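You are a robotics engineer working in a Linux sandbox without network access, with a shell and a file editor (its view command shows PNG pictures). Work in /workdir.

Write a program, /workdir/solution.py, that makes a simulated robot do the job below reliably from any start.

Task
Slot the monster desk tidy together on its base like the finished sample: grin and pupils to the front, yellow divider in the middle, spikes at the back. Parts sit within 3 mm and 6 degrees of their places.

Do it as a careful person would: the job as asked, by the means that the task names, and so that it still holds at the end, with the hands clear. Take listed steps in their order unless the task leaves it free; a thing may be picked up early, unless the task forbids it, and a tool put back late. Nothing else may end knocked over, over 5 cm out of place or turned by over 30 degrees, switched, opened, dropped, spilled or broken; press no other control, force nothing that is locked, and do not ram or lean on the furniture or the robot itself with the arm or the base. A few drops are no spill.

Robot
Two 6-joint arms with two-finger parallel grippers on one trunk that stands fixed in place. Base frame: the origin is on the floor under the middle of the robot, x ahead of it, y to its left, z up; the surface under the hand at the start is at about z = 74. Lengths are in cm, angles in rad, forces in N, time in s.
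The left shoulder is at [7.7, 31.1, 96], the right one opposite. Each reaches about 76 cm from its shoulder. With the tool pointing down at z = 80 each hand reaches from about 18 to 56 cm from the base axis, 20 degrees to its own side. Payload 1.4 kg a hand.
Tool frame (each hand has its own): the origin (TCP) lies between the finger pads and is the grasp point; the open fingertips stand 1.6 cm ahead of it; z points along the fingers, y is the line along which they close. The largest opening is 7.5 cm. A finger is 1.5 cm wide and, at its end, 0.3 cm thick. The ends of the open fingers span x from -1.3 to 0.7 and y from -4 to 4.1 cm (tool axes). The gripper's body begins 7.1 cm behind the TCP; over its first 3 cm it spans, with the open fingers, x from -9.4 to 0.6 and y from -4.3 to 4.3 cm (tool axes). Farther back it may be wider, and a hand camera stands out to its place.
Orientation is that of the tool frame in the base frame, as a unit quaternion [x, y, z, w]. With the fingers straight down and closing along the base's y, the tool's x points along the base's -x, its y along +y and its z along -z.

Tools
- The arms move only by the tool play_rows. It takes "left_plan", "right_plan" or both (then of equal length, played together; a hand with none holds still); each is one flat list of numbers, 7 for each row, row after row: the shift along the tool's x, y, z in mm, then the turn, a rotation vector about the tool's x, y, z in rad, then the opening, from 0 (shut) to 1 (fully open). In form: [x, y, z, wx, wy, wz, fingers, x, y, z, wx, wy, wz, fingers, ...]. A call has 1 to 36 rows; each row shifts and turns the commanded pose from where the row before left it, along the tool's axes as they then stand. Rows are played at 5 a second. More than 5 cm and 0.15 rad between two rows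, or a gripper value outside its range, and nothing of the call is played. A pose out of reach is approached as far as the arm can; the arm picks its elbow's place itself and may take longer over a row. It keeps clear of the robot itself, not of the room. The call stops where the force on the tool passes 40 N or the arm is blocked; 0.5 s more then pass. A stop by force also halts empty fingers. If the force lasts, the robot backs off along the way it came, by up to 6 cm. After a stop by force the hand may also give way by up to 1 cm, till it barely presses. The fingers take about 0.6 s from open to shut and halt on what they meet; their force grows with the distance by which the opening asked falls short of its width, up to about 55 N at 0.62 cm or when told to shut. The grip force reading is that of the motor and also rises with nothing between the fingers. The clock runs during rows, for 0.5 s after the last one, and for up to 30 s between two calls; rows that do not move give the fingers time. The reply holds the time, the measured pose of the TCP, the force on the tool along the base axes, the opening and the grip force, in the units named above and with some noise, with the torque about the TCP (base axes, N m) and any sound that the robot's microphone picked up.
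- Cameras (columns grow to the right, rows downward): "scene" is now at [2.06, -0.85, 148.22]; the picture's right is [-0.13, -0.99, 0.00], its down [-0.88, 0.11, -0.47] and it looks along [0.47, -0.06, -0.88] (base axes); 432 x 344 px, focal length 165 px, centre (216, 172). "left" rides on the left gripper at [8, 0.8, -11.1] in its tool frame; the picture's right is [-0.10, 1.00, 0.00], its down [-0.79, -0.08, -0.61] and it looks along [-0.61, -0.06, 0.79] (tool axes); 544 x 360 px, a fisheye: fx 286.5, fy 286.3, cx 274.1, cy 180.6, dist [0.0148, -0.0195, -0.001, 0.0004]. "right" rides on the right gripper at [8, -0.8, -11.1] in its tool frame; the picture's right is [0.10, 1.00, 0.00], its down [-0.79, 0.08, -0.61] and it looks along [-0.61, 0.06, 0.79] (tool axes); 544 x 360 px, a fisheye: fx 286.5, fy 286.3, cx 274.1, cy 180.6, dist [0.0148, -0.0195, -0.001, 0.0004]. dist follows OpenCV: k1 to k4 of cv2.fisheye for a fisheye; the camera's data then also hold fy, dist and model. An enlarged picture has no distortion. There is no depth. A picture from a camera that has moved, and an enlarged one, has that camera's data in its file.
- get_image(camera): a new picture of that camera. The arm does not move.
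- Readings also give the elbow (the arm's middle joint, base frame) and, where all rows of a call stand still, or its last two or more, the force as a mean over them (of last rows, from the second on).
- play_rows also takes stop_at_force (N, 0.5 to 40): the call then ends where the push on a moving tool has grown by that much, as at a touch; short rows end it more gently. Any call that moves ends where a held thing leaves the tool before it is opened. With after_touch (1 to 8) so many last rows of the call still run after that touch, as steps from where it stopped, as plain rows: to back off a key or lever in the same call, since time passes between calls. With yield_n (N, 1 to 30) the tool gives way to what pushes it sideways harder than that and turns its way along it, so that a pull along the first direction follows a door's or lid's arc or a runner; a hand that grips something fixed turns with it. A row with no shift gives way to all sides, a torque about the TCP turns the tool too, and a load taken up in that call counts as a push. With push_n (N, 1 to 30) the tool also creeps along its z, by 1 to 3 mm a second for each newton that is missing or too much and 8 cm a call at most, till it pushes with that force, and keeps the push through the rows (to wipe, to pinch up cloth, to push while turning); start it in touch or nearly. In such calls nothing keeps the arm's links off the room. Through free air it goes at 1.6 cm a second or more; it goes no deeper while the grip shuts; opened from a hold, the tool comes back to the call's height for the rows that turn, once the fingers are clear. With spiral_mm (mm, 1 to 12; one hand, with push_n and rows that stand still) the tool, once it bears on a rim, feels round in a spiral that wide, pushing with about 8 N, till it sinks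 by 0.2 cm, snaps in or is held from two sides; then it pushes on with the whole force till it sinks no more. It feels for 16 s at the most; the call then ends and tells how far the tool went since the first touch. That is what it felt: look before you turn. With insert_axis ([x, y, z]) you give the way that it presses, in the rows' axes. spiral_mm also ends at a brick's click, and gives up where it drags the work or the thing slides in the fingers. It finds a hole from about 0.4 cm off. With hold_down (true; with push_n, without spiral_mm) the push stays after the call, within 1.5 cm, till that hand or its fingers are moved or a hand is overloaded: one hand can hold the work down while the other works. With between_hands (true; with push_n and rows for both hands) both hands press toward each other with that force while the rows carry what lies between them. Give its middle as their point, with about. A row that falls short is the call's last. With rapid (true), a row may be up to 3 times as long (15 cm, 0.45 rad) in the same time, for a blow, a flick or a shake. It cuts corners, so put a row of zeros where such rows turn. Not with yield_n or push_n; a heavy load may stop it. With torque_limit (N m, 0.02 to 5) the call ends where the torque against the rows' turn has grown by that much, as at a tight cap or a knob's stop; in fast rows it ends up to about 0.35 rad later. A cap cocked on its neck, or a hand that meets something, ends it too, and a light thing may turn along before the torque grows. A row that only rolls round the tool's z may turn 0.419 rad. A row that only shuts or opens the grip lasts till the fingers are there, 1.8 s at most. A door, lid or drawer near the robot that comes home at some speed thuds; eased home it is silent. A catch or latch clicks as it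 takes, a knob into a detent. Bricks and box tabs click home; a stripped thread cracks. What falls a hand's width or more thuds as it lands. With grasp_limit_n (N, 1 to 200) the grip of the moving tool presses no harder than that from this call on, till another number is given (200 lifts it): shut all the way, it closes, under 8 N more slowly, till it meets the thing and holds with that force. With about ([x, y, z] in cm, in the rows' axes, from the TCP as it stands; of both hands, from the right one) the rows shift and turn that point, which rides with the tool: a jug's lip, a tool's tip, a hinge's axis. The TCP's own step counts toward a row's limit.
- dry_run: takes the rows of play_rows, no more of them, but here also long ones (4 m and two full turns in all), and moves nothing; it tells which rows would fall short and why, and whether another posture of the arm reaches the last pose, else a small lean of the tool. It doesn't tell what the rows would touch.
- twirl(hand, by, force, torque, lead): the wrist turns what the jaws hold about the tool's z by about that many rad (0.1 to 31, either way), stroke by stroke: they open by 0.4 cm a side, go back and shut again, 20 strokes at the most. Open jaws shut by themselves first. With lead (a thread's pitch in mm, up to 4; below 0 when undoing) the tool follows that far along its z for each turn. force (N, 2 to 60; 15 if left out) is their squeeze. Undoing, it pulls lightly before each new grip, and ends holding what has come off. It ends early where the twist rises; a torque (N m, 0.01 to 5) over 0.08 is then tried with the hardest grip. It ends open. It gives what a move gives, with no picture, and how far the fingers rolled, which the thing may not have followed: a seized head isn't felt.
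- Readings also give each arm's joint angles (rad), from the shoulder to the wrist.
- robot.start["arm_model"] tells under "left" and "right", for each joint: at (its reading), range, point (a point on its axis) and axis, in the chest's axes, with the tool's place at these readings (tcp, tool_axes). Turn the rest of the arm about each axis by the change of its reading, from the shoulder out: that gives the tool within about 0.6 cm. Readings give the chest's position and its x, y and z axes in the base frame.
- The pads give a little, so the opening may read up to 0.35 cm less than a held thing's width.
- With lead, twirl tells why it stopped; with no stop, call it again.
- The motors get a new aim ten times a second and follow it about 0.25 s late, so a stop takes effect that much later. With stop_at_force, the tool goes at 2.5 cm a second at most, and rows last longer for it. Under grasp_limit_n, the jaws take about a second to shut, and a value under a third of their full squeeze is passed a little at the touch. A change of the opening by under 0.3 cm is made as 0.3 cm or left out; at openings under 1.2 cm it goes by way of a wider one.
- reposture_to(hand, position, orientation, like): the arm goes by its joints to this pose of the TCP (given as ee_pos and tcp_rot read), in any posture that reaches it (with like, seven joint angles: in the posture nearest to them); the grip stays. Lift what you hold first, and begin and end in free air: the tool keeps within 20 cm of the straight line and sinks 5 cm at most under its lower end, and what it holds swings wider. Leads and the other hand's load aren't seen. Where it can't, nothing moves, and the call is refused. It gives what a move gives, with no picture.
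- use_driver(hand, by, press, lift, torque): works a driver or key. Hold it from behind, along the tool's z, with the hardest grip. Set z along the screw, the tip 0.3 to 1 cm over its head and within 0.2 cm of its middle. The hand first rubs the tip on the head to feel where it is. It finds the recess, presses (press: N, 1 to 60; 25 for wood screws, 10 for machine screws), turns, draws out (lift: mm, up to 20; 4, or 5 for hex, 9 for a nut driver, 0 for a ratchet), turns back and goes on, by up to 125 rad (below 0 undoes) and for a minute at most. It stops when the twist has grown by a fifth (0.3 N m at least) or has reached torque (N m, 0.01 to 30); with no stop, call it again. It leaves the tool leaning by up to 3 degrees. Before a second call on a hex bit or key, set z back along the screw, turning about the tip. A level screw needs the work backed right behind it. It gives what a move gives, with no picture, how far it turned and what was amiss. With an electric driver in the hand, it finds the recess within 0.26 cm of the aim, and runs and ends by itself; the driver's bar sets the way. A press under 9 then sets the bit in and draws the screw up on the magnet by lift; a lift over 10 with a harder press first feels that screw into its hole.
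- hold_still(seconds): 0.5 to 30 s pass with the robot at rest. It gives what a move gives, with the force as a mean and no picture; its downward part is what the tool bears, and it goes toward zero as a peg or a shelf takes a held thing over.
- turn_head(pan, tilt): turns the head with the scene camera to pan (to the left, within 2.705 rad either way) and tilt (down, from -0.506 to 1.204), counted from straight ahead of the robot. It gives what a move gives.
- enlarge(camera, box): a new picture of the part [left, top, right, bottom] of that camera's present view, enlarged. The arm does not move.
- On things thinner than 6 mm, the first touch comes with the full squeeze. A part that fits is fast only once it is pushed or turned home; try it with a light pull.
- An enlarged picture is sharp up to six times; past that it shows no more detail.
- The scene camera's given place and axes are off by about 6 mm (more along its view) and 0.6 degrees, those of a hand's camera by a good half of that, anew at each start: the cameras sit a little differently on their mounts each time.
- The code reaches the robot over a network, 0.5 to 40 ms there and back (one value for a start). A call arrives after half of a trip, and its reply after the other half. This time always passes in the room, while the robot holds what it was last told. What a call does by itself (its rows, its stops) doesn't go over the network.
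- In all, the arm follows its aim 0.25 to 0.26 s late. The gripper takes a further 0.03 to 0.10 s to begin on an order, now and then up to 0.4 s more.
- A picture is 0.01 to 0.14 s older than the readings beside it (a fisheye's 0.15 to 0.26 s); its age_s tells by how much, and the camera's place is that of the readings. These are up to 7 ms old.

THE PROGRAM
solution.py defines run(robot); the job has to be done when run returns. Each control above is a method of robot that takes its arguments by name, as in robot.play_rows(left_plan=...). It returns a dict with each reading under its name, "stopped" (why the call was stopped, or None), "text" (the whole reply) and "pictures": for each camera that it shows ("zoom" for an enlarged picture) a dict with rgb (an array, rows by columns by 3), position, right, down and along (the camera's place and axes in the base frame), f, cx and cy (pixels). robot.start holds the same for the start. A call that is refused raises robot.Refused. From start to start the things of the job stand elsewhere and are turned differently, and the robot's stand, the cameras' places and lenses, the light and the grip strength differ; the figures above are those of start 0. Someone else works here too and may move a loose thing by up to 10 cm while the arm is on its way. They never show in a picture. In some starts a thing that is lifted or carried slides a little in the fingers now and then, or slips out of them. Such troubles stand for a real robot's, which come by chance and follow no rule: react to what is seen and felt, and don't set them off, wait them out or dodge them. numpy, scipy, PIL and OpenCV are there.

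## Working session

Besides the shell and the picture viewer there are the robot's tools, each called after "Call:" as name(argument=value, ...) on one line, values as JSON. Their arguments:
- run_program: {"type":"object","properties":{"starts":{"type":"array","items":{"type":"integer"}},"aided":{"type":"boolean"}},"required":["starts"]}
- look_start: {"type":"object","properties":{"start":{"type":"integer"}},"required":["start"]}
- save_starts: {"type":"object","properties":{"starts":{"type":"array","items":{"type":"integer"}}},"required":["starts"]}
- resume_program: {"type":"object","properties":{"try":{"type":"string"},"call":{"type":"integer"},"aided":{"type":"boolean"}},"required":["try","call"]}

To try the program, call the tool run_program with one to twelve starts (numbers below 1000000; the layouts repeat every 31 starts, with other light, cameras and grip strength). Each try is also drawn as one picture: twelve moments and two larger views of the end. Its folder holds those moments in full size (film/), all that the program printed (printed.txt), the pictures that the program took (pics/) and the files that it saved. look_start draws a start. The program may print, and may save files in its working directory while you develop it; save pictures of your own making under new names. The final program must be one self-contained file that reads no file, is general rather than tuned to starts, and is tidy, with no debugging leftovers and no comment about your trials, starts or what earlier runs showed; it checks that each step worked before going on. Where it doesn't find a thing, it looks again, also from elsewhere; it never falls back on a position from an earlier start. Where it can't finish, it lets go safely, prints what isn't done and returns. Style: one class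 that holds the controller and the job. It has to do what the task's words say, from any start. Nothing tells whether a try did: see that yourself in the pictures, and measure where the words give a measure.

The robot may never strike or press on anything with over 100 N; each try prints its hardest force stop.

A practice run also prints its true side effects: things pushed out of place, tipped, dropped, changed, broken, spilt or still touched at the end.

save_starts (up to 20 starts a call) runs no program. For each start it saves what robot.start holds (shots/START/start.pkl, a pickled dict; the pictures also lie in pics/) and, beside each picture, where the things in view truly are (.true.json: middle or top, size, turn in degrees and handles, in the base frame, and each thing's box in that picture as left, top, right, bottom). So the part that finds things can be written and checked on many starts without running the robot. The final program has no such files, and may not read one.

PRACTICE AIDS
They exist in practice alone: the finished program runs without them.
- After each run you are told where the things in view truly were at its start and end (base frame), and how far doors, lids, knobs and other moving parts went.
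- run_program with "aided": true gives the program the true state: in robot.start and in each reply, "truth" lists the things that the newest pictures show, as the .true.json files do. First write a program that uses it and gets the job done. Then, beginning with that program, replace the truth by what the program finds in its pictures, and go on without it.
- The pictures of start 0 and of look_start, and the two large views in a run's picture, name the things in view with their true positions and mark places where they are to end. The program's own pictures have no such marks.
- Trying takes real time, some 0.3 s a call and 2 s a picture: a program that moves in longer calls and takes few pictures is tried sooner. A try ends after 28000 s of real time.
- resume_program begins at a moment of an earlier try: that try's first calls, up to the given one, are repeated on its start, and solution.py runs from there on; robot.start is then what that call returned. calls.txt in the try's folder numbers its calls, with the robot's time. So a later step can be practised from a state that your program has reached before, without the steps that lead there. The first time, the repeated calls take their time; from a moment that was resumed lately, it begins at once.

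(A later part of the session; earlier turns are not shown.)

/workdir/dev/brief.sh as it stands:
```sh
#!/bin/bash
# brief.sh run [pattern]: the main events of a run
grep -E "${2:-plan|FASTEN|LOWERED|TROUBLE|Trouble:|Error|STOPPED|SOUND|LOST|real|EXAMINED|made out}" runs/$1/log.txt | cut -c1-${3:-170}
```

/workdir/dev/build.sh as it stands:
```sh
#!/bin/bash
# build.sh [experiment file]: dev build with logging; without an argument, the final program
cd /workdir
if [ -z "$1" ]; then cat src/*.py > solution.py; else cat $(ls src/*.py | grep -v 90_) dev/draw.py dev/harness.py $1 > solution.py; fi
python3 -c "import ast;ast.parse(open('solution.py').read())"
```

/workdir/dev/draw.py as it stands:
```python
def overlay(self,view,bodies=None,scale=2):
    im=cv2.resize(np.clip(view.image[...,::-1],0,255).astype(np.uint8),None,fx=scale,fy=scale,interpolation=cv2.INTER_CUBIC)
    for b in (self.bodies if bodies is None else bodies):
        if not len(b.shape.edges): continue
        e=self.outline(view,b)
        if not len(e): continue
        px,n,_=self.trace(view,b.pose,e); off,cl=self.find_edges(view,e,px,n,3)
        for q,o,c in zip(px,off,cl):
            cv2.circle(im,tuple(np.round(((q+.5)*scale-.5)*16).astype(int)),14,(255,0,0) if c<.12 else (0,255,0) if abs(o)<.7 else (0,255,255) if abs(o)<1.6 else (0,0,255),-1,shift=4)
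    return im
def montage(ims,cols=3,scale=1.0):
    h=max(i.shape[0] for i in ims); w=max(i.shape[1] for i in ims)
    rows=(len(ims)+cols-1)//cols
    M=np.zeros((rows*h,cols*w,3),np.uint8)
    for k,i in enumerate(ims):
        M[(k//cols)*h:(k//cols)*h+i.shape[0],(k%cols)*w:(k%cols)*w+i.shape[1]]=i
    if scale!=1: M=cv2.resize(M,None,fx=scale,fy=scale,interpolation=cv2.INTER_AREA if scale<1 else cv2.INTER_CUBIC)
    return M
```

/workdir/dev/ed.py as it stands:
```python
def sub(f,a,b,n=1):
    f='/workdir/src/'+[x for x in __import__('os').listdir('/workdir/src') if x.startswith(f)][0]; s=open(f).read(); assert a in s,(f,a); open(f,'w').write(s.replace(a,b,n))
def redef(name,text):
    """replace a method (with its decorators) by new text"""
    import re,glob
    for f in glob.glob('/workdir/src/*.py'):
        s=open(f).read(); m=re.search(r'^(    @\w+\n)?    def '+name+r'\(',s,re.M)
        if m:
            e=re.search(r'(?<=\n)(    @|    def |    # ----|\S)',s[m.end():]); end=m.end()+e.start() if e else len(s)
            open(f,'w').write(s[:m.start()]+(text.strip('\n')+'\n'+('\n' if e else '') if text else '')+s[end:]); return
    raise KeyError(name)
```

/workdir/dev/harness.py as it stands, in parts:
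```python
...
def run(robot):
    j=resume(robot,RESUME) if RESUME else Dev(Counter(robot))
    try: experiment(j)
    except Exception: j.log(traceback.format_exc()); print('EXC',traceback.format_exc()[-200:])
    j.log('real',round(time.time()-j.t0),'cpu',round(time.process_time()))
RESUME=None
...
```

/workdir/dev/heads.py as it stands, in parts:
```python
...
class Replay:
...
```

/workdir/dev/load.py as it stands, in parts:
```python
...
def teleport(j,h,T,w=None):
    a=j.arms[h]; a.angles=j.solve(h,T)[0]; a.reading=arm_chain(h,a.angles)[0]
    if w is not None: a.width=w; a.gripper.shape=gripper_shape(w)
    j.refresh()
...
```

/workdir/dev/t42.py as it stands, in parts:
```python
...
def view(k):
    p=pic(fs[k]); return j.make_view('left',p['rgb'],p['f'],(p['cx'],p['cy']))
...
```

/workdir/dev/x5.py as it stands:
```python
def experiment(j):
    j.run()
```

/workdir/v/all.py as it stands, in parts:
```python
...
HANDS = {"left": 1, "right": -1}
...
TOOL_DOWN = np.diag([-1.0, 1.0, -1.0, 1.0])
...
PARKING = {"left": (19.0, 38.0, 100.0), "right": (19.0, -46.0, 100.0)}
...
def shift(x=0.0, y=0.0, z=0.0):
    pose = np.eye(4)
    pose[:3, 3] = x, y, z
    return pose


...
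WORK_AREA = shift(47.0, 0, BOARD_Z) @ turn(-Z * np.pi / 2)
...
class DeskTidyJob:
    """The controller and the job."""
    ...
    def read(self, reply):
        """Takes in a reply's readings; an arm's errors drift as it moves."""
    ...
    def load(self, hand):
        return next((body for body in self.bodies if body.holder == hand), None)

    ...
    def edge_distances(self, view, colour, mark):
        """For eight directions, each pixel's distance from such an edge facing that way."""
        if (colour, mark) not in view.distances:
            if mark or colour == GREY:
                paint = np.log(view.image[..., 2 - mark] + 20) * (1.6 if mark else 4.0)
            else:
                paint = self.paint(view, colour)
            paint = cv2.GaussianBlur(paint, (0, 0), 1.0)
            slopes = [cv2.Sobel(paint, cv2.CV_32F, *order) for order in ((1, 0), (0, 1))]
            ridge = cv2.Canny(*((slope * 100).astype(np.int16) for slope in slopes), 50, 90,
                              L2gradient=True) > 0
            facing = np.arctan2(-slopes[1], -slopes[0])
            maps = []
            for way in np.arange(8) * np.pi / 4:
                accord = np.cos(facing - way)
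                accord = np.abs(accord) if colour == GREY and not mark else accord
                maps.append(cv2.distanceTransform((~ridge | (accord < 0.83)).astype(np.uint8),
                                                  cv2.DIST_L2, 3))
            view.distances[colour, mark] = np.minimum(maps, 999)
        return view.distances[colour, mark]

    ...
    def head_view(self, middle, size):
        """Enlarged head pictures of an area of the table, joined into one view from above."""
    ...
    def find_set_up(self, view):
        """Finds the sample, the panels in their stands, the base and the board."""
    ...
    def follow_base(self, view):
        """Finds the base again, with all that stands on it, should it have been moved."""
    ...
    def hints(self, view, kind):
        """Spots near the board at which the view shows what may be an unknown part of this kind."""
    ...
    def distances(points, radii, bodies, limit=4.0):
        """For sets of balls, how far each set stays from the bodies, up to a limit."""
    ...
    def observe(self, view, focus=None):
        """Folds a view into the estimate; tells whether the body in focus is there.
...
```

```bash
cd /workdir; for d in runs/0[0-3]*; do rm -rf $d/pics; done; du -sh runs; sed -i "s/j.log('real',round(time.time()-j.t0),'cpu',round(time.process_time()))/j.log('real',round(time.time()-j.t0),'cpu',round(time.process_time()),'MB',__import__('resource').getrusage(0).ru_maxrss>>10)/" dev/harness.py dev/x12.py; dev/build.sh dev/x5.py; for s in 161 164 169 174 175 176; do echo == $s; dev/brief.sh 042_start$s "TROUBLE|STOPPED|SOUND|PUT|LOST|LOWERED" 110 | grep -v -E "LOWERED -?[0-9]\.[0-9]mm"; done
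```

```text
28G	runs
== 161
== 164
== 169
== 174
== 175
 822.4 #390 STOPPED stopped in row 7 (right hand): the held thing left the tool; the commanded pose is now the
 824.0 #391 TROUBLE the eye slipped out of the right hand
== 176
```

Call:
run_program(starts=[187,197,198,199,202,209,211,212], aided=true)

```text
start 187: the program ran to its end; ended at 697 s after 460 calls; force stops 0; side effects: none; picture: runs/043_start187/film.png
truly, at the start (base frame, cm): side panel middle [39.5, 14.5, 79.2], turned -90.0 degrees; side panel middle [39.5, 29.0, 79.2], turned -90.0 degrees; spiked panel middle [52.0, 30.0, 80.9], turned -90.0 degrees; divider panel middle [55.5, 14.5, 78.9], turned -90.0 degrees; face panel middle [41.0, -20.5, 79.5], turned -90.0 degrees; wooden eye middle [35.6, -38.8, 76.4], turned -65.0 degrees; wooden eye middle [55.1, -19.3, 76.4], turned 51.0 degrees; finished desk tidy middle [53.3, -35.5, 81.6], turned -90.0 degrees; red jumper middle [48.3, -69.9, 76.7], its own corners (two of the hem, then the upper outer ends) [[49.2, -60.6, 74.5], [53.6, -81.1, 74.2], [47.3, -72.0, 74.1], [46.1, -70.7, 74.1]], the middle of its top edge [55.5, -72.3, 74.2], 15% lying open
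truly, at the end (base frame, cm): side panel middle [45.6, -8.0, 79.9], turned 0.0 degrees; side panel middle [45.5, 2.0, 79.9], turned 180.0 degrees; spiked panel middle [49.6, -3.0, 82.3], turned 90.0 degrees; divider panel middle [45.6, -3.0, 80.3], turned -90.0 degrees; face panel middle [41.6, -3.0, 80.9], turned -90.0 degrees; wooden eye middle [41.5, -0.4, 85.8], turned -90.0 degrees; wooden eye middle [41.6, -5.6, 85.8], turned -89.0 degrees; finished desk tidy middle [53.3, -35.5, 81.6], turned -90.0 degrees; red jumper middle [48.3, -69.9, 76.7], its own corners (two of the hem, then the upper outer ends) [[49.2, -60.6, 74.5], [53.6, -81.1, 74.2], [47.3, -72.0, 74.1], [46.1, -70.7, 74.1]], the middle of its top edge [55.5, -72.3, 74.2], 15% lying open
The desk tidy is complete.

start 197: the program ran to its end; ended at 568 s after 432 calls; force stops 0; side effects: none; picture: runs/043_start197/film.png
truly, at the start (base frame, cm): side panel middle [39.5, 9.5, 79.2], turned -90.0 degrees; side panel middle [39.5, 24.0, 79.2], turned -90.0 degrees; spiked panel middle [52.0, 25.0, 80.9], turned -90.0 degrees; divider panel middle [55.5, 9.5, 78.9], turned -90.0 degrees; face panel middle [41.0, -25.5, 79.5], turned -90.0 degrees; wooden eye middle [31.2, -25.7, 76.4], turned 164.0 degrees; wooden eye middle [33.5, -20.7, 76.4], turned -140.0 degrees; desk tidy base middle [45.5, -8.0, 75.6], turned -90.0 degrees; desk tidy project board middle [44.5, -8.0, 75.4], turned -90.0 degrees; finished desk tidy middle [53.3, -40.5, 81.6], turned -90.0 degrees
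truly, at the end (base frame, cm): side panel middle [45.6, -13.1, 79.9], turned 180.0 degrees; side panel middle [45.6, -3.1, 79.9], turned 0.0 degrees; spiked panel middle [49.6, -8.1, 82.3], turned -90.0 degrees; divider panel middle [45.6, -8.1, 80.3], turned -90.0 degrees; face panel middle [41.6, -8.0, 80.9], turned -90.0 degrees; wooden eye middle [41.6, -5.4, 85.8], turned -90.0 degrees; wooden eye middle [41.6, -10.7, 85.8], turned -89.0 degrees; finished desk tidy middle [53.3, -40.5, 81.6], turned -90.0 degrees
The desk tidy is complete.

start 198: the program ran to its end; ended at 670 s after 437 calls; force stops 0; side effects: none; picture: runs/043_start198/film.png
truly, at the start (base frame, cm): side panel middle [39.5, 9.5, 79.2], turned -90.0 degrees; side panel middle [39.5, 24.0, 79.2], turned -90.0 degrees; spiked panel middle [52.0, 25.0, 80.9], turned -90.0 degrees; divider panel middle [55.5, 9.5, 78.9], turned -90.0 degrees; face panel middle [41.0, -25.5, 79.5], turned -90.0 degrees; wooden eye middle [29.0, -40.1, 76.4], turned -5.0 degrees; wooden eye middle [25.0, -20.6, 74.8], turned 75.0 degrees; desk tidy base middle [45.5, -8.0, 75.6], turned -90.0 degrees; desk tidy project board middle [44.5, -8.0, 75.4], turned -90.0 degrees; finished desk tidy middle [53.3, -40.5, 81.6], turned -90.0 degrees
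truly, at the end (base frame, cm): side panel middle [45.7, -13.0, 79.9], turned 180.0 degrees; side panel middle [45.7, -3.0, 79.9], turned 0.0 degrees; spiked panel middle [49.7, -8.0, 82.3], turned -90.0 degrees; divider panel middle [45.8, -8.0, 80.3], turned -90.0 degrees; face panel middle [41.7, -7.9, 80.9], turned -90.0 degrees; wooden eye middle [41.7, -5.3, 85.8], turned -90.0 degrees; wooden eye middle [41.7, -10.5, 85.8], turned -90.0 degrees; finished desk tidy middle [53.3, -40.5, 81.6], turned -90.0 degrees
The desk tidy is complete.

start 199: the program ran to its end; ended at 720 s after 509 calls; force stops 0; side effects: none; picture: runs/043_start199/film.png
truly, at the start (base frame, cm): side panel middle [44.5, 29.5, 79.2], turned -90.0 degrees; side panel middle [44.5, 44.0, 79.2], turned -90.0 degrees; spiked panel middle [57.0, 45.0, 80.9], turned -90.0 degrees; divider panel middle [60.5, 29.5, 78.9], turned -90.0 degrees; face panel middle [46.0, -5.5, 79.5], turned -90.0 degrees; wooden eye middle [43.1, -24.1, 76.4], turned 71.0 degrees; wooden eye middle [37.1, -24.3, 76.4], turned 41.0 degrees; desk tidy base middle [50.5, 12.0, 75.6], turned -90.0 degrees; desk tidy project board middle [49.5, 12.0, 75.4], turned -90.0 degrees; finished desk tidy middle [58.3, -20.5, 81.6], turned -90.0 degrees
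truly, at the end (base frame, cm): side panel middle [50.6, 7.0, 79.9], turned -180.0 degrees; side panel middle [50.5, 17.0, 79.9], turned -180.0 degrees; spiked panel middle [54.6, 11.9, 82.3], turned 90.0 degrees; divider panel middle [50.5, 12.0, 80.3], turned 90.0 degrees; face panel middle [46.6, 12.0, 80.9], turned -90.0 degrees; wooden eye middle [46.6, 9.4, 85.8], turned -90.0 degrees; wooden eye middle [46.6, 14.6, 85.8], turned -90.0 degrees; red jumper middle [53.3, -54.9, 76.7], its own corners (two of the hem, then the upper outer ends) [[54.2, -45.6, 74.5], [58.5, -66.1, 74.2], [52.2, -57.0, 74.1], [51.0, -55.7, 74.1]], the middle of its top edge [60.5, -57.4, 74.2], 15% lying open
The desk tidy is complete.

start 202: the program ran to its end; ended at 682 s after 505 calls; force stops 0; side effects: none; picture: runs/043_start202/film.png
truly, at the start (base frame, cm): side panel middle [44.5, 9.5, 79.2], turned -90.0 degrees; side panel middle [44.5, 24.0, 79.2], turned -90.0 degrees; spiked panel middle [57.0, 25.0, 80.9], turned -90.0 degrees; divider panel middle [60.5, 9.5, 78.9], turned -90.0 degrees; face panel middle [46.0, -25.5, 79.5], turned -90.0 degrees; wooden eye middle [39.7, -15.2, 76.4], turned 98.0 degrees; wooden eye middle [41.1, -51.0, 75.5], turned 114.0 degrees; finished desk tidy middle [58.3, -40.5, 81.6], turned -90.0 degrees; red jumper middle [53.3, -74.9, 76.7], its own corners (two of the hem, then the upper outer ends) [[54.2, -65.6, 74.5], [58.5, -86.1, 74.2], [52.2, -77.0, 74.1], [51.0, -75.7, 74.1]], the middle of its top edge [60.5, -77.4, 74.2], 15% lying open
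truly, at the end (base frame, cm): side panel middle [51.1, -13.1, 79.9], turned -179.0 degrees; side panel middle [51.0, -3.1, 79.9], turned 1.0 degrees; spiked panel middle [55.0, -8.0, 82.3], turned -90.0 degrees; divider panel middle [51.0, -8.1, 80.3], turned -90.0 degrees; face panel middle [47.0, -8.1, 80.9], turned -89.0 degrees; wooden eye middle [47.1, -10.8, 85.8], turned -89.0 degrees; wooden eye middle [47.0, -5.5, 85.8], turned -89.0 degrees
Setback: the side slipped out of the left hand.
The desk tidy is complete.

start 209: the program ran to its end; ended at 583 s after 422 calls; force stops 0; side effects: none; picture: runs/043_start209/film.png
truly, at the start (base frame, cm): side panel middle [39.5, 19.5, 79.2], turned -90.0 degrees; side panel middle [39.5, 34.0, 79.2], turned -90.0 degrees; spiked panel middle [52.0, 35.0, 80.9], turned -90.0 degrees; divider panel middle [55.5, 19.5, 78.9], turned -90.0 degrees; face panel middle [41.0, -15.5, 79.5], turned -90.0 degrees; wooden eye middle [30.1, 1.3, 76.4], turned -123.0 degrees; wooden eye middle [40.8, -35.3, 76.4], turned 126.0 degrees; desk tidy base middle [45.5, 2.0, 75.6], turned -90.0 degrees; desk tidy project board middle [44.5, 2.0, 75.4], turned -90.0 degrees; finished desk tidy middle [53.3, -30.5, 81.6], turned -90.0 degrees
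truly, at the end (base frame, cm): side panel middle [45.6, -3.0, 79.9], turned 0.0 degrees; side panel middle [45.6, 7.0, 79.9], turned 180.0 degrees; spiked panel middle [49.6, 2.0, 82.3], turned 90.0 degrees; divider panel middle [45.6, 2.0, 80.3], turned -90.0 degrees; face panel middle [41.6, 2.0, 80.9], turned -90.0 degrees; wooden eye middle [41.6, 4.5, 85.8], turned -90.0 degrees; wooden eye middle [41.6, -0.6, 85.8], turned -90.0 degrees; red jumper middle [48.3, -64.9, 76.7], its own corners (two of the hem, then the upper outer ends) [[49.2, -55.6, 74.5], [53.6, -76.1, 74.2], [47.3, -67.0, 74.1], [46.1, -65.7, 74.1]], the middle of its top edge [55.5, -67.3, 74.2], 15% lying open; finished desk tidy middle [53.3, -30.5, 81.6], turned -90.0 degrees
The desk tidy is complete.

start 211: the program ran to its end; ended at 616 s after 436 calls; force stops 0; side effects: none; picture: runs/043_start211/film.png
truly, at the start (base frame, cm): side panel middle [39.5, 14.5, 79.2], turned -90.0 degrees; side panel middle [39.5, 29.0, 79.2], turned -90.0 degrees; spiked panel middle [52.0, 30.0, 80.9], turned -90.0 degrees; divider panel middle [55.5, 14.5, 78.9], turned -90.0 degrees; face panel middle [41.0, -20.5, 79.5], turned -90.0 degrees; wooden eye middle [54.0, -19.2, 76.4], turned -97.0 degrees; wooden eye middle [34.6, -9.0, 76.4], turned -106.0 degrees; finished desk tidy middle [53.3, -35.5, 81.6], turned -90.0 degrees; red jumper middle [48.3, -69.9, 76.7], its own corners (two of the hem, then the upper outer ends) [[49.2, -60.6, 74.5], [53.6, -81.1, 74.2], [47.3, -72.0, 74.1], [46.1, -70.7, 74.1]], the middle of its top edge [55.5, -72.3, 74.2], 15% lying open
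truly, at the end (base frame, cm): side panel middle [45.6, -8.0, 79.9], turned 0.0 degrees; side panel middle [45.6, 2.0, 79.9], turned 180.0 degrees; spiked panel middle [49.6, -3.1, 82.3], turned -90.0 degrees; divider panel middle [45.6, -3.1, 80.3], turned -90.0 degrees; face panel middle [41.6, -3.0, 80.9], turned -90.0 degrees; wooden eye middle [41.6, -5.6, 85.8], turned -89.0 degrees; wooden eye middle [41.6, -0.4, 85.8], turned -90.0 degrees; finished desk tidy middle [53.3, -35.5, 81.6], turned -90.0 degrees; red jumper middle [48.3, -69.9, 76.7], its own corners (two of the hem, then the upper outer ends) [[49.2, -60.6, 74.5], [53.6, -81.1, 74.2], [47.3, -72.0, 74.1], [46.1, -70.7, 74.1]], the middle of its top edge [55.5, -72.3, 74.2], 15% lying open
The desk tidy is complete.

start 212: the program ran to its end; ended at 604 s after 442 calls; force stops 0; side effects: none; picture: runs/043_start212/film.png
truly, at the start (base frame, cm): side panel middle [39.5, 24.5, 79.2], turned -90.0 degrees; side panel middle [39.5, 39.0, 79.2], turned -90.0 degrees; spiked panel middle [52.0, 40.0, 80.9], turned -90.0 degrees; divider panel middle [55.5, 24.5, 78.9], turned -90.0 degrees; face panel middle [41.0, -10.5, 79.5], turned -90.0 degrees; wooden eye middle [37.8, -28.4, 76.4], turned -54.0 degrees; wooden eye middle [42.4, -26.0, 76.4], turned -132.0 degrees; desk tidy base middle [45.5, 7.0, 75.6], turned -90.0 degrees; desk tidy project board middle [44.5, 7.0, 75.4], turned -90.0 degrees; finished desk tidy middle [53.3, -25.5, 81.6], turned -90.0 degrees
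truly, at the end (base frame, cm): side panel middle [45.6, 12.0, 79.9], turned 0.0 degrees; side panel middle [45.6, 2.0, 79.9], turned -180.0 degrees; spiked panel middle [49.6, 7.0, 82.3], turned 90.0 degrees; divider panel middle [45.5, 7.0, 80.3], turned -90.0 degrees; face panel middle [41.5, 7.0, 80.9], turned -90.0 degrees; wooden eye middle [41.5, 4.4, 85.8], turned -90.0 degrees; wooden eye middle [41.6, 9.5, 85.8], turned -90.0 degrees; red jumper middle [48.3, -59.9, 76.7], its own corners (two of the hem, then the upper outer ends) [[49.2, -50.6, 74.5], [53.5, -71.1, 74.2], [47.2, -62.0, 74.1], [46.0, -60.7, 74.1]], the middle of its top edge [55.5, -62.4, 74.2], 15% lying open; finished desk tidy middle [53.3, -25.5, 81.6], turned -90.0 degrees
The desk tidy is complete.
```

```bash
cd /workdir; grep -h real runs/043*/log.txt; for s in 187 197 198 199 202 209 211 212; do echo == $s; dev/brief.sh 043_start$s "TROUBLE|STOPPED|SOUND|PUT|LOST|LOWERED" 110 | grep -v -E "LOWERED -?[0-9]\.[0-9]mm"; done; dev/build.sh; awk '{ if (length($0)>100) c++; if (length($0)>m) m=length($0)} END {print c, m, NR}' solution.py; python3 -m pyflakes solution.py 2>&1 | head; du -sh runs/* | sort -h | tail -3
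```

```text
 697.0 #460 real 766 cpu 155 MB 389
 567.6 #432 real 615 cpu 101 MB 367
 670.4 #437 real 715 cpu 134 MB 359
 720.5 #509 real 736 cpu 130 MB 418
 682.1 #505 real 718 cpu 117 MB 364
 583.0 #422 real 620 cpu 101 MB 363
 616.5 #436 real 689 cpu 121 MB 439
 603.9 #442 real 677 cpu 116 MB 355
== 187
  45.2 #20     look 6 right cam 1.0mm 0.37d sam:213/0.80 fac:26/0.96 eye*:75/0.07 d[ 0.   0.1 -0.   0.   0.   
== 197
== 198
== 199
== 202
 167.1 #121 STOPPED stopped in row 7 (left hand): the held thing left the tool; the commanded pose is now the 
 168.5 #122 TROUBLE the side slipped out of the left hand
== 209
== 211
== 212
51 111 1986
python3.13: No module named pyflakes
3.8G	runs/033_start44
4.2G	runs/041_start152
6.6G	runs/041_start110
```

```bash
cd /workdir; rm -f runs/041_start110/{mo,ob,ff}*.pkl runs/041_start152/{ob,ff}*.pkl runs/033_start44/{mo,ob,ff}*.pkl; du -sh runs; cat dev/heads.py | head -30; python3 - <<'EOF'
import json;print({k:v for k,v in json.load(open('/workdir/runs/043_start197/pics/006_zoom.json')).items()})
EOF
head -14 runs/043_start197/calls.txt | cut -c1-150
```

```text
20G	runs
"""offline head views from the pictures of earlier runs"""
exec(open('/workdir/dev/load.py').read())
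import json,ast
def pic(base):
    d=json.load(open(base+'.json')); d['rgb']=cv2.imread(base+'.png')[...,::-1].copy(); return d
class Replay:
    Refused=RuntimeError
    def __init__(s,run):
        s.run=run; n=int(run.split('start')[-1]); s.start=pickle.load(open(f'/workdir/shots/{n%31}/start.pkl','rb'))
        fs=sorted(glob.glob(run+'/pics/*_*.png')); i=[k for k,f in enumerate(fs) if f.endswith('scene.png')][1]; s.fs=[f[:-4] for f in fs[i:]]; s.i=0
        s.truth=ast.literal_eval(open(run+'/truth.txt').readline().split(' ',1)[1])
    def get_image(s,camera): return {'pictures':{'scene':pic(s.fs[0])}}
    def enlarge(s,camera,box): s.i+=1; return {'pictures':{'zoom':pic(s.fs[s.i])}}
def head(run):
    r=Replay(run); j=DeskTidyJob(r)
    for h in HANDS: teleport(j,h,shift(*PARKING[h])@TOOL_DOWN)
    j.read=lambda reply: reply
    v=j.head_view(WORK_AREA[:3,3],(64,124)); j.find_set_up(v); del j.read; j.robot=None
    return j,v,r.truth
if __name__=='__main__':
    seen=set(); os.makedirs('/workdir/v/heads',exist_ok=True)
    for run in sorted(glob.glob('/workdir/runs/0[2-9]*'),reverse=True):
        n=int(run.split('start')[-1])
        if n in seen or not os.path.exists(run+'/pics/005_scene.png') or not os.path.exists(run+'/truth.txt') or os.path.exists(f'/workdir/v/heads/{n}.pkl'): continue
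        seen.add(n)
        try: j,v,t=head(run)
        except Exception as e: print(run,repr(e)); continue
        v.distances={}; pickle.dump((j.__dict__,v,t),open(f'/workdir/v/heads/{n}.pkl','wb')); print(n,[b.kind[:3] for b in j.bodies if b.kind not in('stand','room')])
{'position': [2.35, 0.01, 148.43], 'right': [0.0014, -1.0, 0.0], 'down': [-0.8669, -0.0012, -0.4984], 'along': [0.4984, 0.0007, -0.8669], 'f': 799.8, 'cx': 617.8, 'cy': 230.1, 'age_s': 0.029}
1 3.0 s play_rows
2 7.7 s play_rows
3 8.8 s turn_head
4 8.8 s get_image
5 9.0 s enlarge
6 9.1 s enlarge
7 9.1 s enlarge
8 9.2 s enlarge
9 9.3 s enlarge
10 9.3 s enlarge
11 20.4 s play_rows
12 20.4 s enlarge
13 26.6 s play_rows
14 32.3 s play_rows
```

```bash
cd /workdir; cat > v/t.py <<'EOF'
import resource,tracemalloc
def mem(t): print(t,resource.getrusage(resource.RUSAGE_SELF).ru_maxrss//1024,'MB',[x>>20 for x in tracemalloc.get_traced_memory()]); tracemalloc.reset_peak()
__name__='x'
exec(open('/workdir/dev/heads.py').read())
tracemalloc.start(); mem('import')
r=Replay('/workdir/runs/043_start197'); j=DeskTidyJob(r)
for h in HANDS: teleport(j,h,shift(*PARKING[h])@TOOL_DOWN)
j.read=lambda reply: reply
v=j.head_view(WORK_AREA[:3,3],(64,124)); mem('head'); j.find_set_up(v); mem('setup'); print(list(v.distances))
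j.hints(v,'eye'); mem('hints')
r.i=0; v2=j.head_view(WORK_AREA[:3,3],(64,124)); mem('head2'); j.follow_base(v2); j.observe(v2); mem('obs')
EOF
python3 v/t.py
```

```text
import 86 MB [0, 0]
head 187 MB [12, 88]
setup 326 MB [149, 214]
[(np.int64(0), np.int64(0)), (np.int64(1), np.int64(0)), (0, np.int64(1)), (np.int64(2), np.int64(0)), (np.int64(3), np.int64(0)), (np.int64(4), np.int64(0)), (np.int64(5), np.int64(0))]
hints 326 MB [149, 182]
head2 353 MB [160, 236]
obs 353 MB [160, 162]
```

```bash
cd /workdir; cat > v/e.py <<'EOF'
exec(open('/workdir/dev/ed.py').read())
sub('30','''                maps.append(cv2.distanceTransform((~ridge | (accord < 0.83)).astype(np.uint8),
                                                  cv2.DIST_L2, 3))
            view.distances[colour, mark] = np.minimum(maps, 999)
''','''                distance = cv2.distanceTransform(np.uint8(~ridge | (accord < 0.83)), cv2.DIST_L2, 3)
                maps.append(np.float16(np.minimum(distance, 999)))
            view.distances[colour, mark] = np.array(maps)
''')
EOF
python3 v/e.py; python3 v/t.py; grep -n -E '^.{101,}' src/*.py | cut -c5-
```

```text
import 85 MB [0, 0]
head 187 MB [12, 88]
setup 228 MB [81, 118]
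[(np.int64(0), np.int64(0)), (np.int64(1), np.int64(0)), (0, np.int64(1)), (np.int64(2), np.int64(0)), (np.int64(3), np.int64(0)), (np.int64(4), np.int64(0)), (np.int64(5), np.int64(0))]
hints 228 MB [81, 113]
head2 280 MB [91, 168]
obs 280 MB [91, 94]
10_head.py:68:SHEEN_HUES = {WOOD: (0, 0), PURPLE: (250, 320), ORANGE: (10, 29), YELLOW: (50, 66), GREEN: (66, 120)}
10_head.py:382:    centres = [joints[:, joint] * (1 - share) + joints[:, joint + 1] * share for joint, share in links]
10_head.py:441:    holds = [(x, top - 1.3, 0, lean, 0.12 * (abs(x) - min(np.abs(places))) + 5 * abs(lean) + 100 * lean ** 2)
10_head.py:445:    for (x, z, inward, lean, cost), tilt in itertools.product(holds, np.arange(-70, 71, 10) * DEGREE):
10_head.py:448:        grasps += pinches(spot, ahead, Y, THICKNESS, 2.2 + 3 * abs(lean), cost + 0.5 * tilt ** 2, lean)
10_head.py:468:            grasps += pinches(middle + depth * ahead, ahead, X, 2 * EYE_RADIUS, 4.5, cost + 1.1 - depth)
20_class.py:33:            angles, arm.width = arm_angles(hand, arm.reading)[0], self.readings[hand + "_grip_width"]
20_class.py:69:        slot = next(slot for slot in self.slots if all(body.slot is not slot for body in self.bodies))
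30_vision.py:17:            usable &= colours[:, 2] / colours[:, 0] > np.percentile(colours[:, 2] / colours[:, 0], 20)
30_vision.py:46:        return np.float32(np.maximum(view.label == colour, ((view.sheen > low) & (view.sheen < high)) / 2))
30_vision.py:63:        return view.pose[:3, 3] + rays * (height - view.pose[2, 3]) / np.minimum(rays[..., 2:], -0.1)
30_vision.py:196:            trials = trials + self.random.normal(size=trials.shape) * np.minimum(1.4, spread / sizes)
30_vision.py:247:            results.append((merit, self.snapshot(), [(body.spots, body.support) for body in bodies]))
40_survey.py:8:        lens = Record(pose=head, focal=picture["f"], centre=np.array([picture["cx"], picture["cy"]]))
40_survey.py:46:            mask = cv2.morphologyEx(np.uint8(mask), cv2.MORPH_OPEN, np.ones((width, width), np.uint8))
40_survey.py:50:            found += [(abs(area - 130), *spot) for area, spot in zip(areas[1:], places[1:]) if 4 < area < 400]
40_survey.py:164:        white = cv2.morphologyEx(white, cv2.MORPH_OPEN, np.ones((int(0.5 * scale) + 1,) * 2, np.uint8))
40_survey.py:168:        return [self.unproject(view, centres[i], BOARD_Z + 1.2) for _, i in sorted(found, reverse=True)]
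40_survey.py:174:            known = self.covered(view, self.landmarks() + self.named("eye") + self.grippers(), margin)
40_survey.py:185:        return [height for height, there in ((BOARD_Z, outside < margin), (TABLE_Z, outside > -margin))
40_survey.py:202:        if abs(facing) < 0.3 or self.hidden(points, view.pose[:3, 3], self.bodies + self.grippers()).sum() > 6:
40_survey.py:210:        """Tries an eye at every roll, which only its small flat gives away; upright is likeliest."""
40_survey.py:216:            poses.append(shift(*sight * (floor - self.lowest(eye, pose)) / min(sight[2], -0.3)) @ pose)
40_survey.py:255:        """Looks at a panel from two sides, or an eye in the face; what is not there is forgotten."""
40_survey.py:276:        for hand in sorted(HANDS, key=lambda hand: (bool(self.load(hand)), -HANDS[hand] * points[0, 1])):
50_motion.py:66:                height = (local[which, ball] @ piece.planes[:, :3].T + piece.planes[:, 3]).max(axis=1)
50_motion.py:82:                (length(balls[:, 11:, None] - balls[:, None, :4]) - HAND_BALLS[:, 3:] - 6.0).min(axis=(1, 2))]
50_motion.py:108:            needed = np.minimum((margins + 0.2 * care * np.maximum(away - 1, 0)).min(axis=1), 2 * care)
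50_motion.py:123:                if arm_angles(hand, arm_chain(hand, stop)[0])[1] < 0 or not free(branch[-1], stop, care):
50_motion.py:139:            shift(z=way) @ tool if load else self.backed_off(tool, way) for way in np.arange(0, 12, 0.7)]))
50_motion.py:140:        clear = self.clearance(hand, angles, self.arms[hand].width, self.besides(load), [], load) > 0.6
50_motion.py:173:        zoom = self.read(self.robot.enlarge(camera=hand, box=box.ravel().tolist()))["pictures"]["zoom"]
50_motion.py:227:    def way_to_view(self, hand, points, towards, distances=(24, 29, 37, 46), others=None, margin=2.5):
50_motion.py:246:        riders = [(body.shape, inverse(self.tool(hand)) @ body.pose) for body in (arm.gripper, load) if body]
50_motion.py:249:            for i in batch[self.clearance(hand, angles[batch], arm.width, bodies, others, load) > margin]:
50_motion.py:253:            while found and (len(found) > 120 or min(found)[0] < costs[batch[-1]] or len(batch) < 50):
60_plan.py:30:            slack = self.solve(hand, np.array([tools, shift(z=rise) @ tools, self.backed_off(tools)]))[1]
60_plan.py:33:                    + 0.12 * np.maximum(6 - headroom, 0) + self.setbacks * self.random.random(len(tools)))
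60_plan.py:61:        least, own = (self.clearance(hand, self.solve(hand, tools)[0], grasp.opening, bodies, []).min()
60_plan.py:73:        reach = np.min([np.abs(length(spots - SHOULDER * (1, side, 1)) - 40) for side in (1, -1)], axis=0)
60_plan.py:94:                    left = self.station(body, pose, LIFT, functools.partial(self.set_down, pose, rest))
60_plan.py:132:        effort = np.array([[np.inf if self.load(hand) and body.holder != hand else 0] for hand in HANDS])
60_plan.py:166:                             functools.partial(self.insert, seat, way)) for way in self.ways_round(body)]
60_plan.py:184:        drifts = [place(fit.body.pose @ inverse(fit.home), joint) - joint for fit in fits if fit.body]
60_plan.py:190:        A part cannot sink through its seat, so half a centimetre of that counts as an error of sight.
60_plan.py:204:        return fit.body if fit.distance < 0.28 and fit.angle < 4 * DEGREE and not fit.body.holder else None
70_job.py:38:        self.assume(body, self.centred(hand, pose, grasp), doubt(0.04, 0.4 if grasp.firm else 1.5), hand)
70_job.py:134:        way, grip = ways[np.logical_and.accumulate(free)].max(initial=0), inverse(side.pose) @ self.base.pose
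70_job.py:155:            if self.base.support < 0.3 and len(self.base.spots) > 60 or not all(map(self.occupant, bearers)):
70_job.py:282:            self.fixture(kind, self.base.pose @ pose) for kind, pose in SEATS.values() if kind != "eye"]
70_job.py:339:        """Does the job, starting afresh after each setback, and leaves the hands empty and clear."""
```

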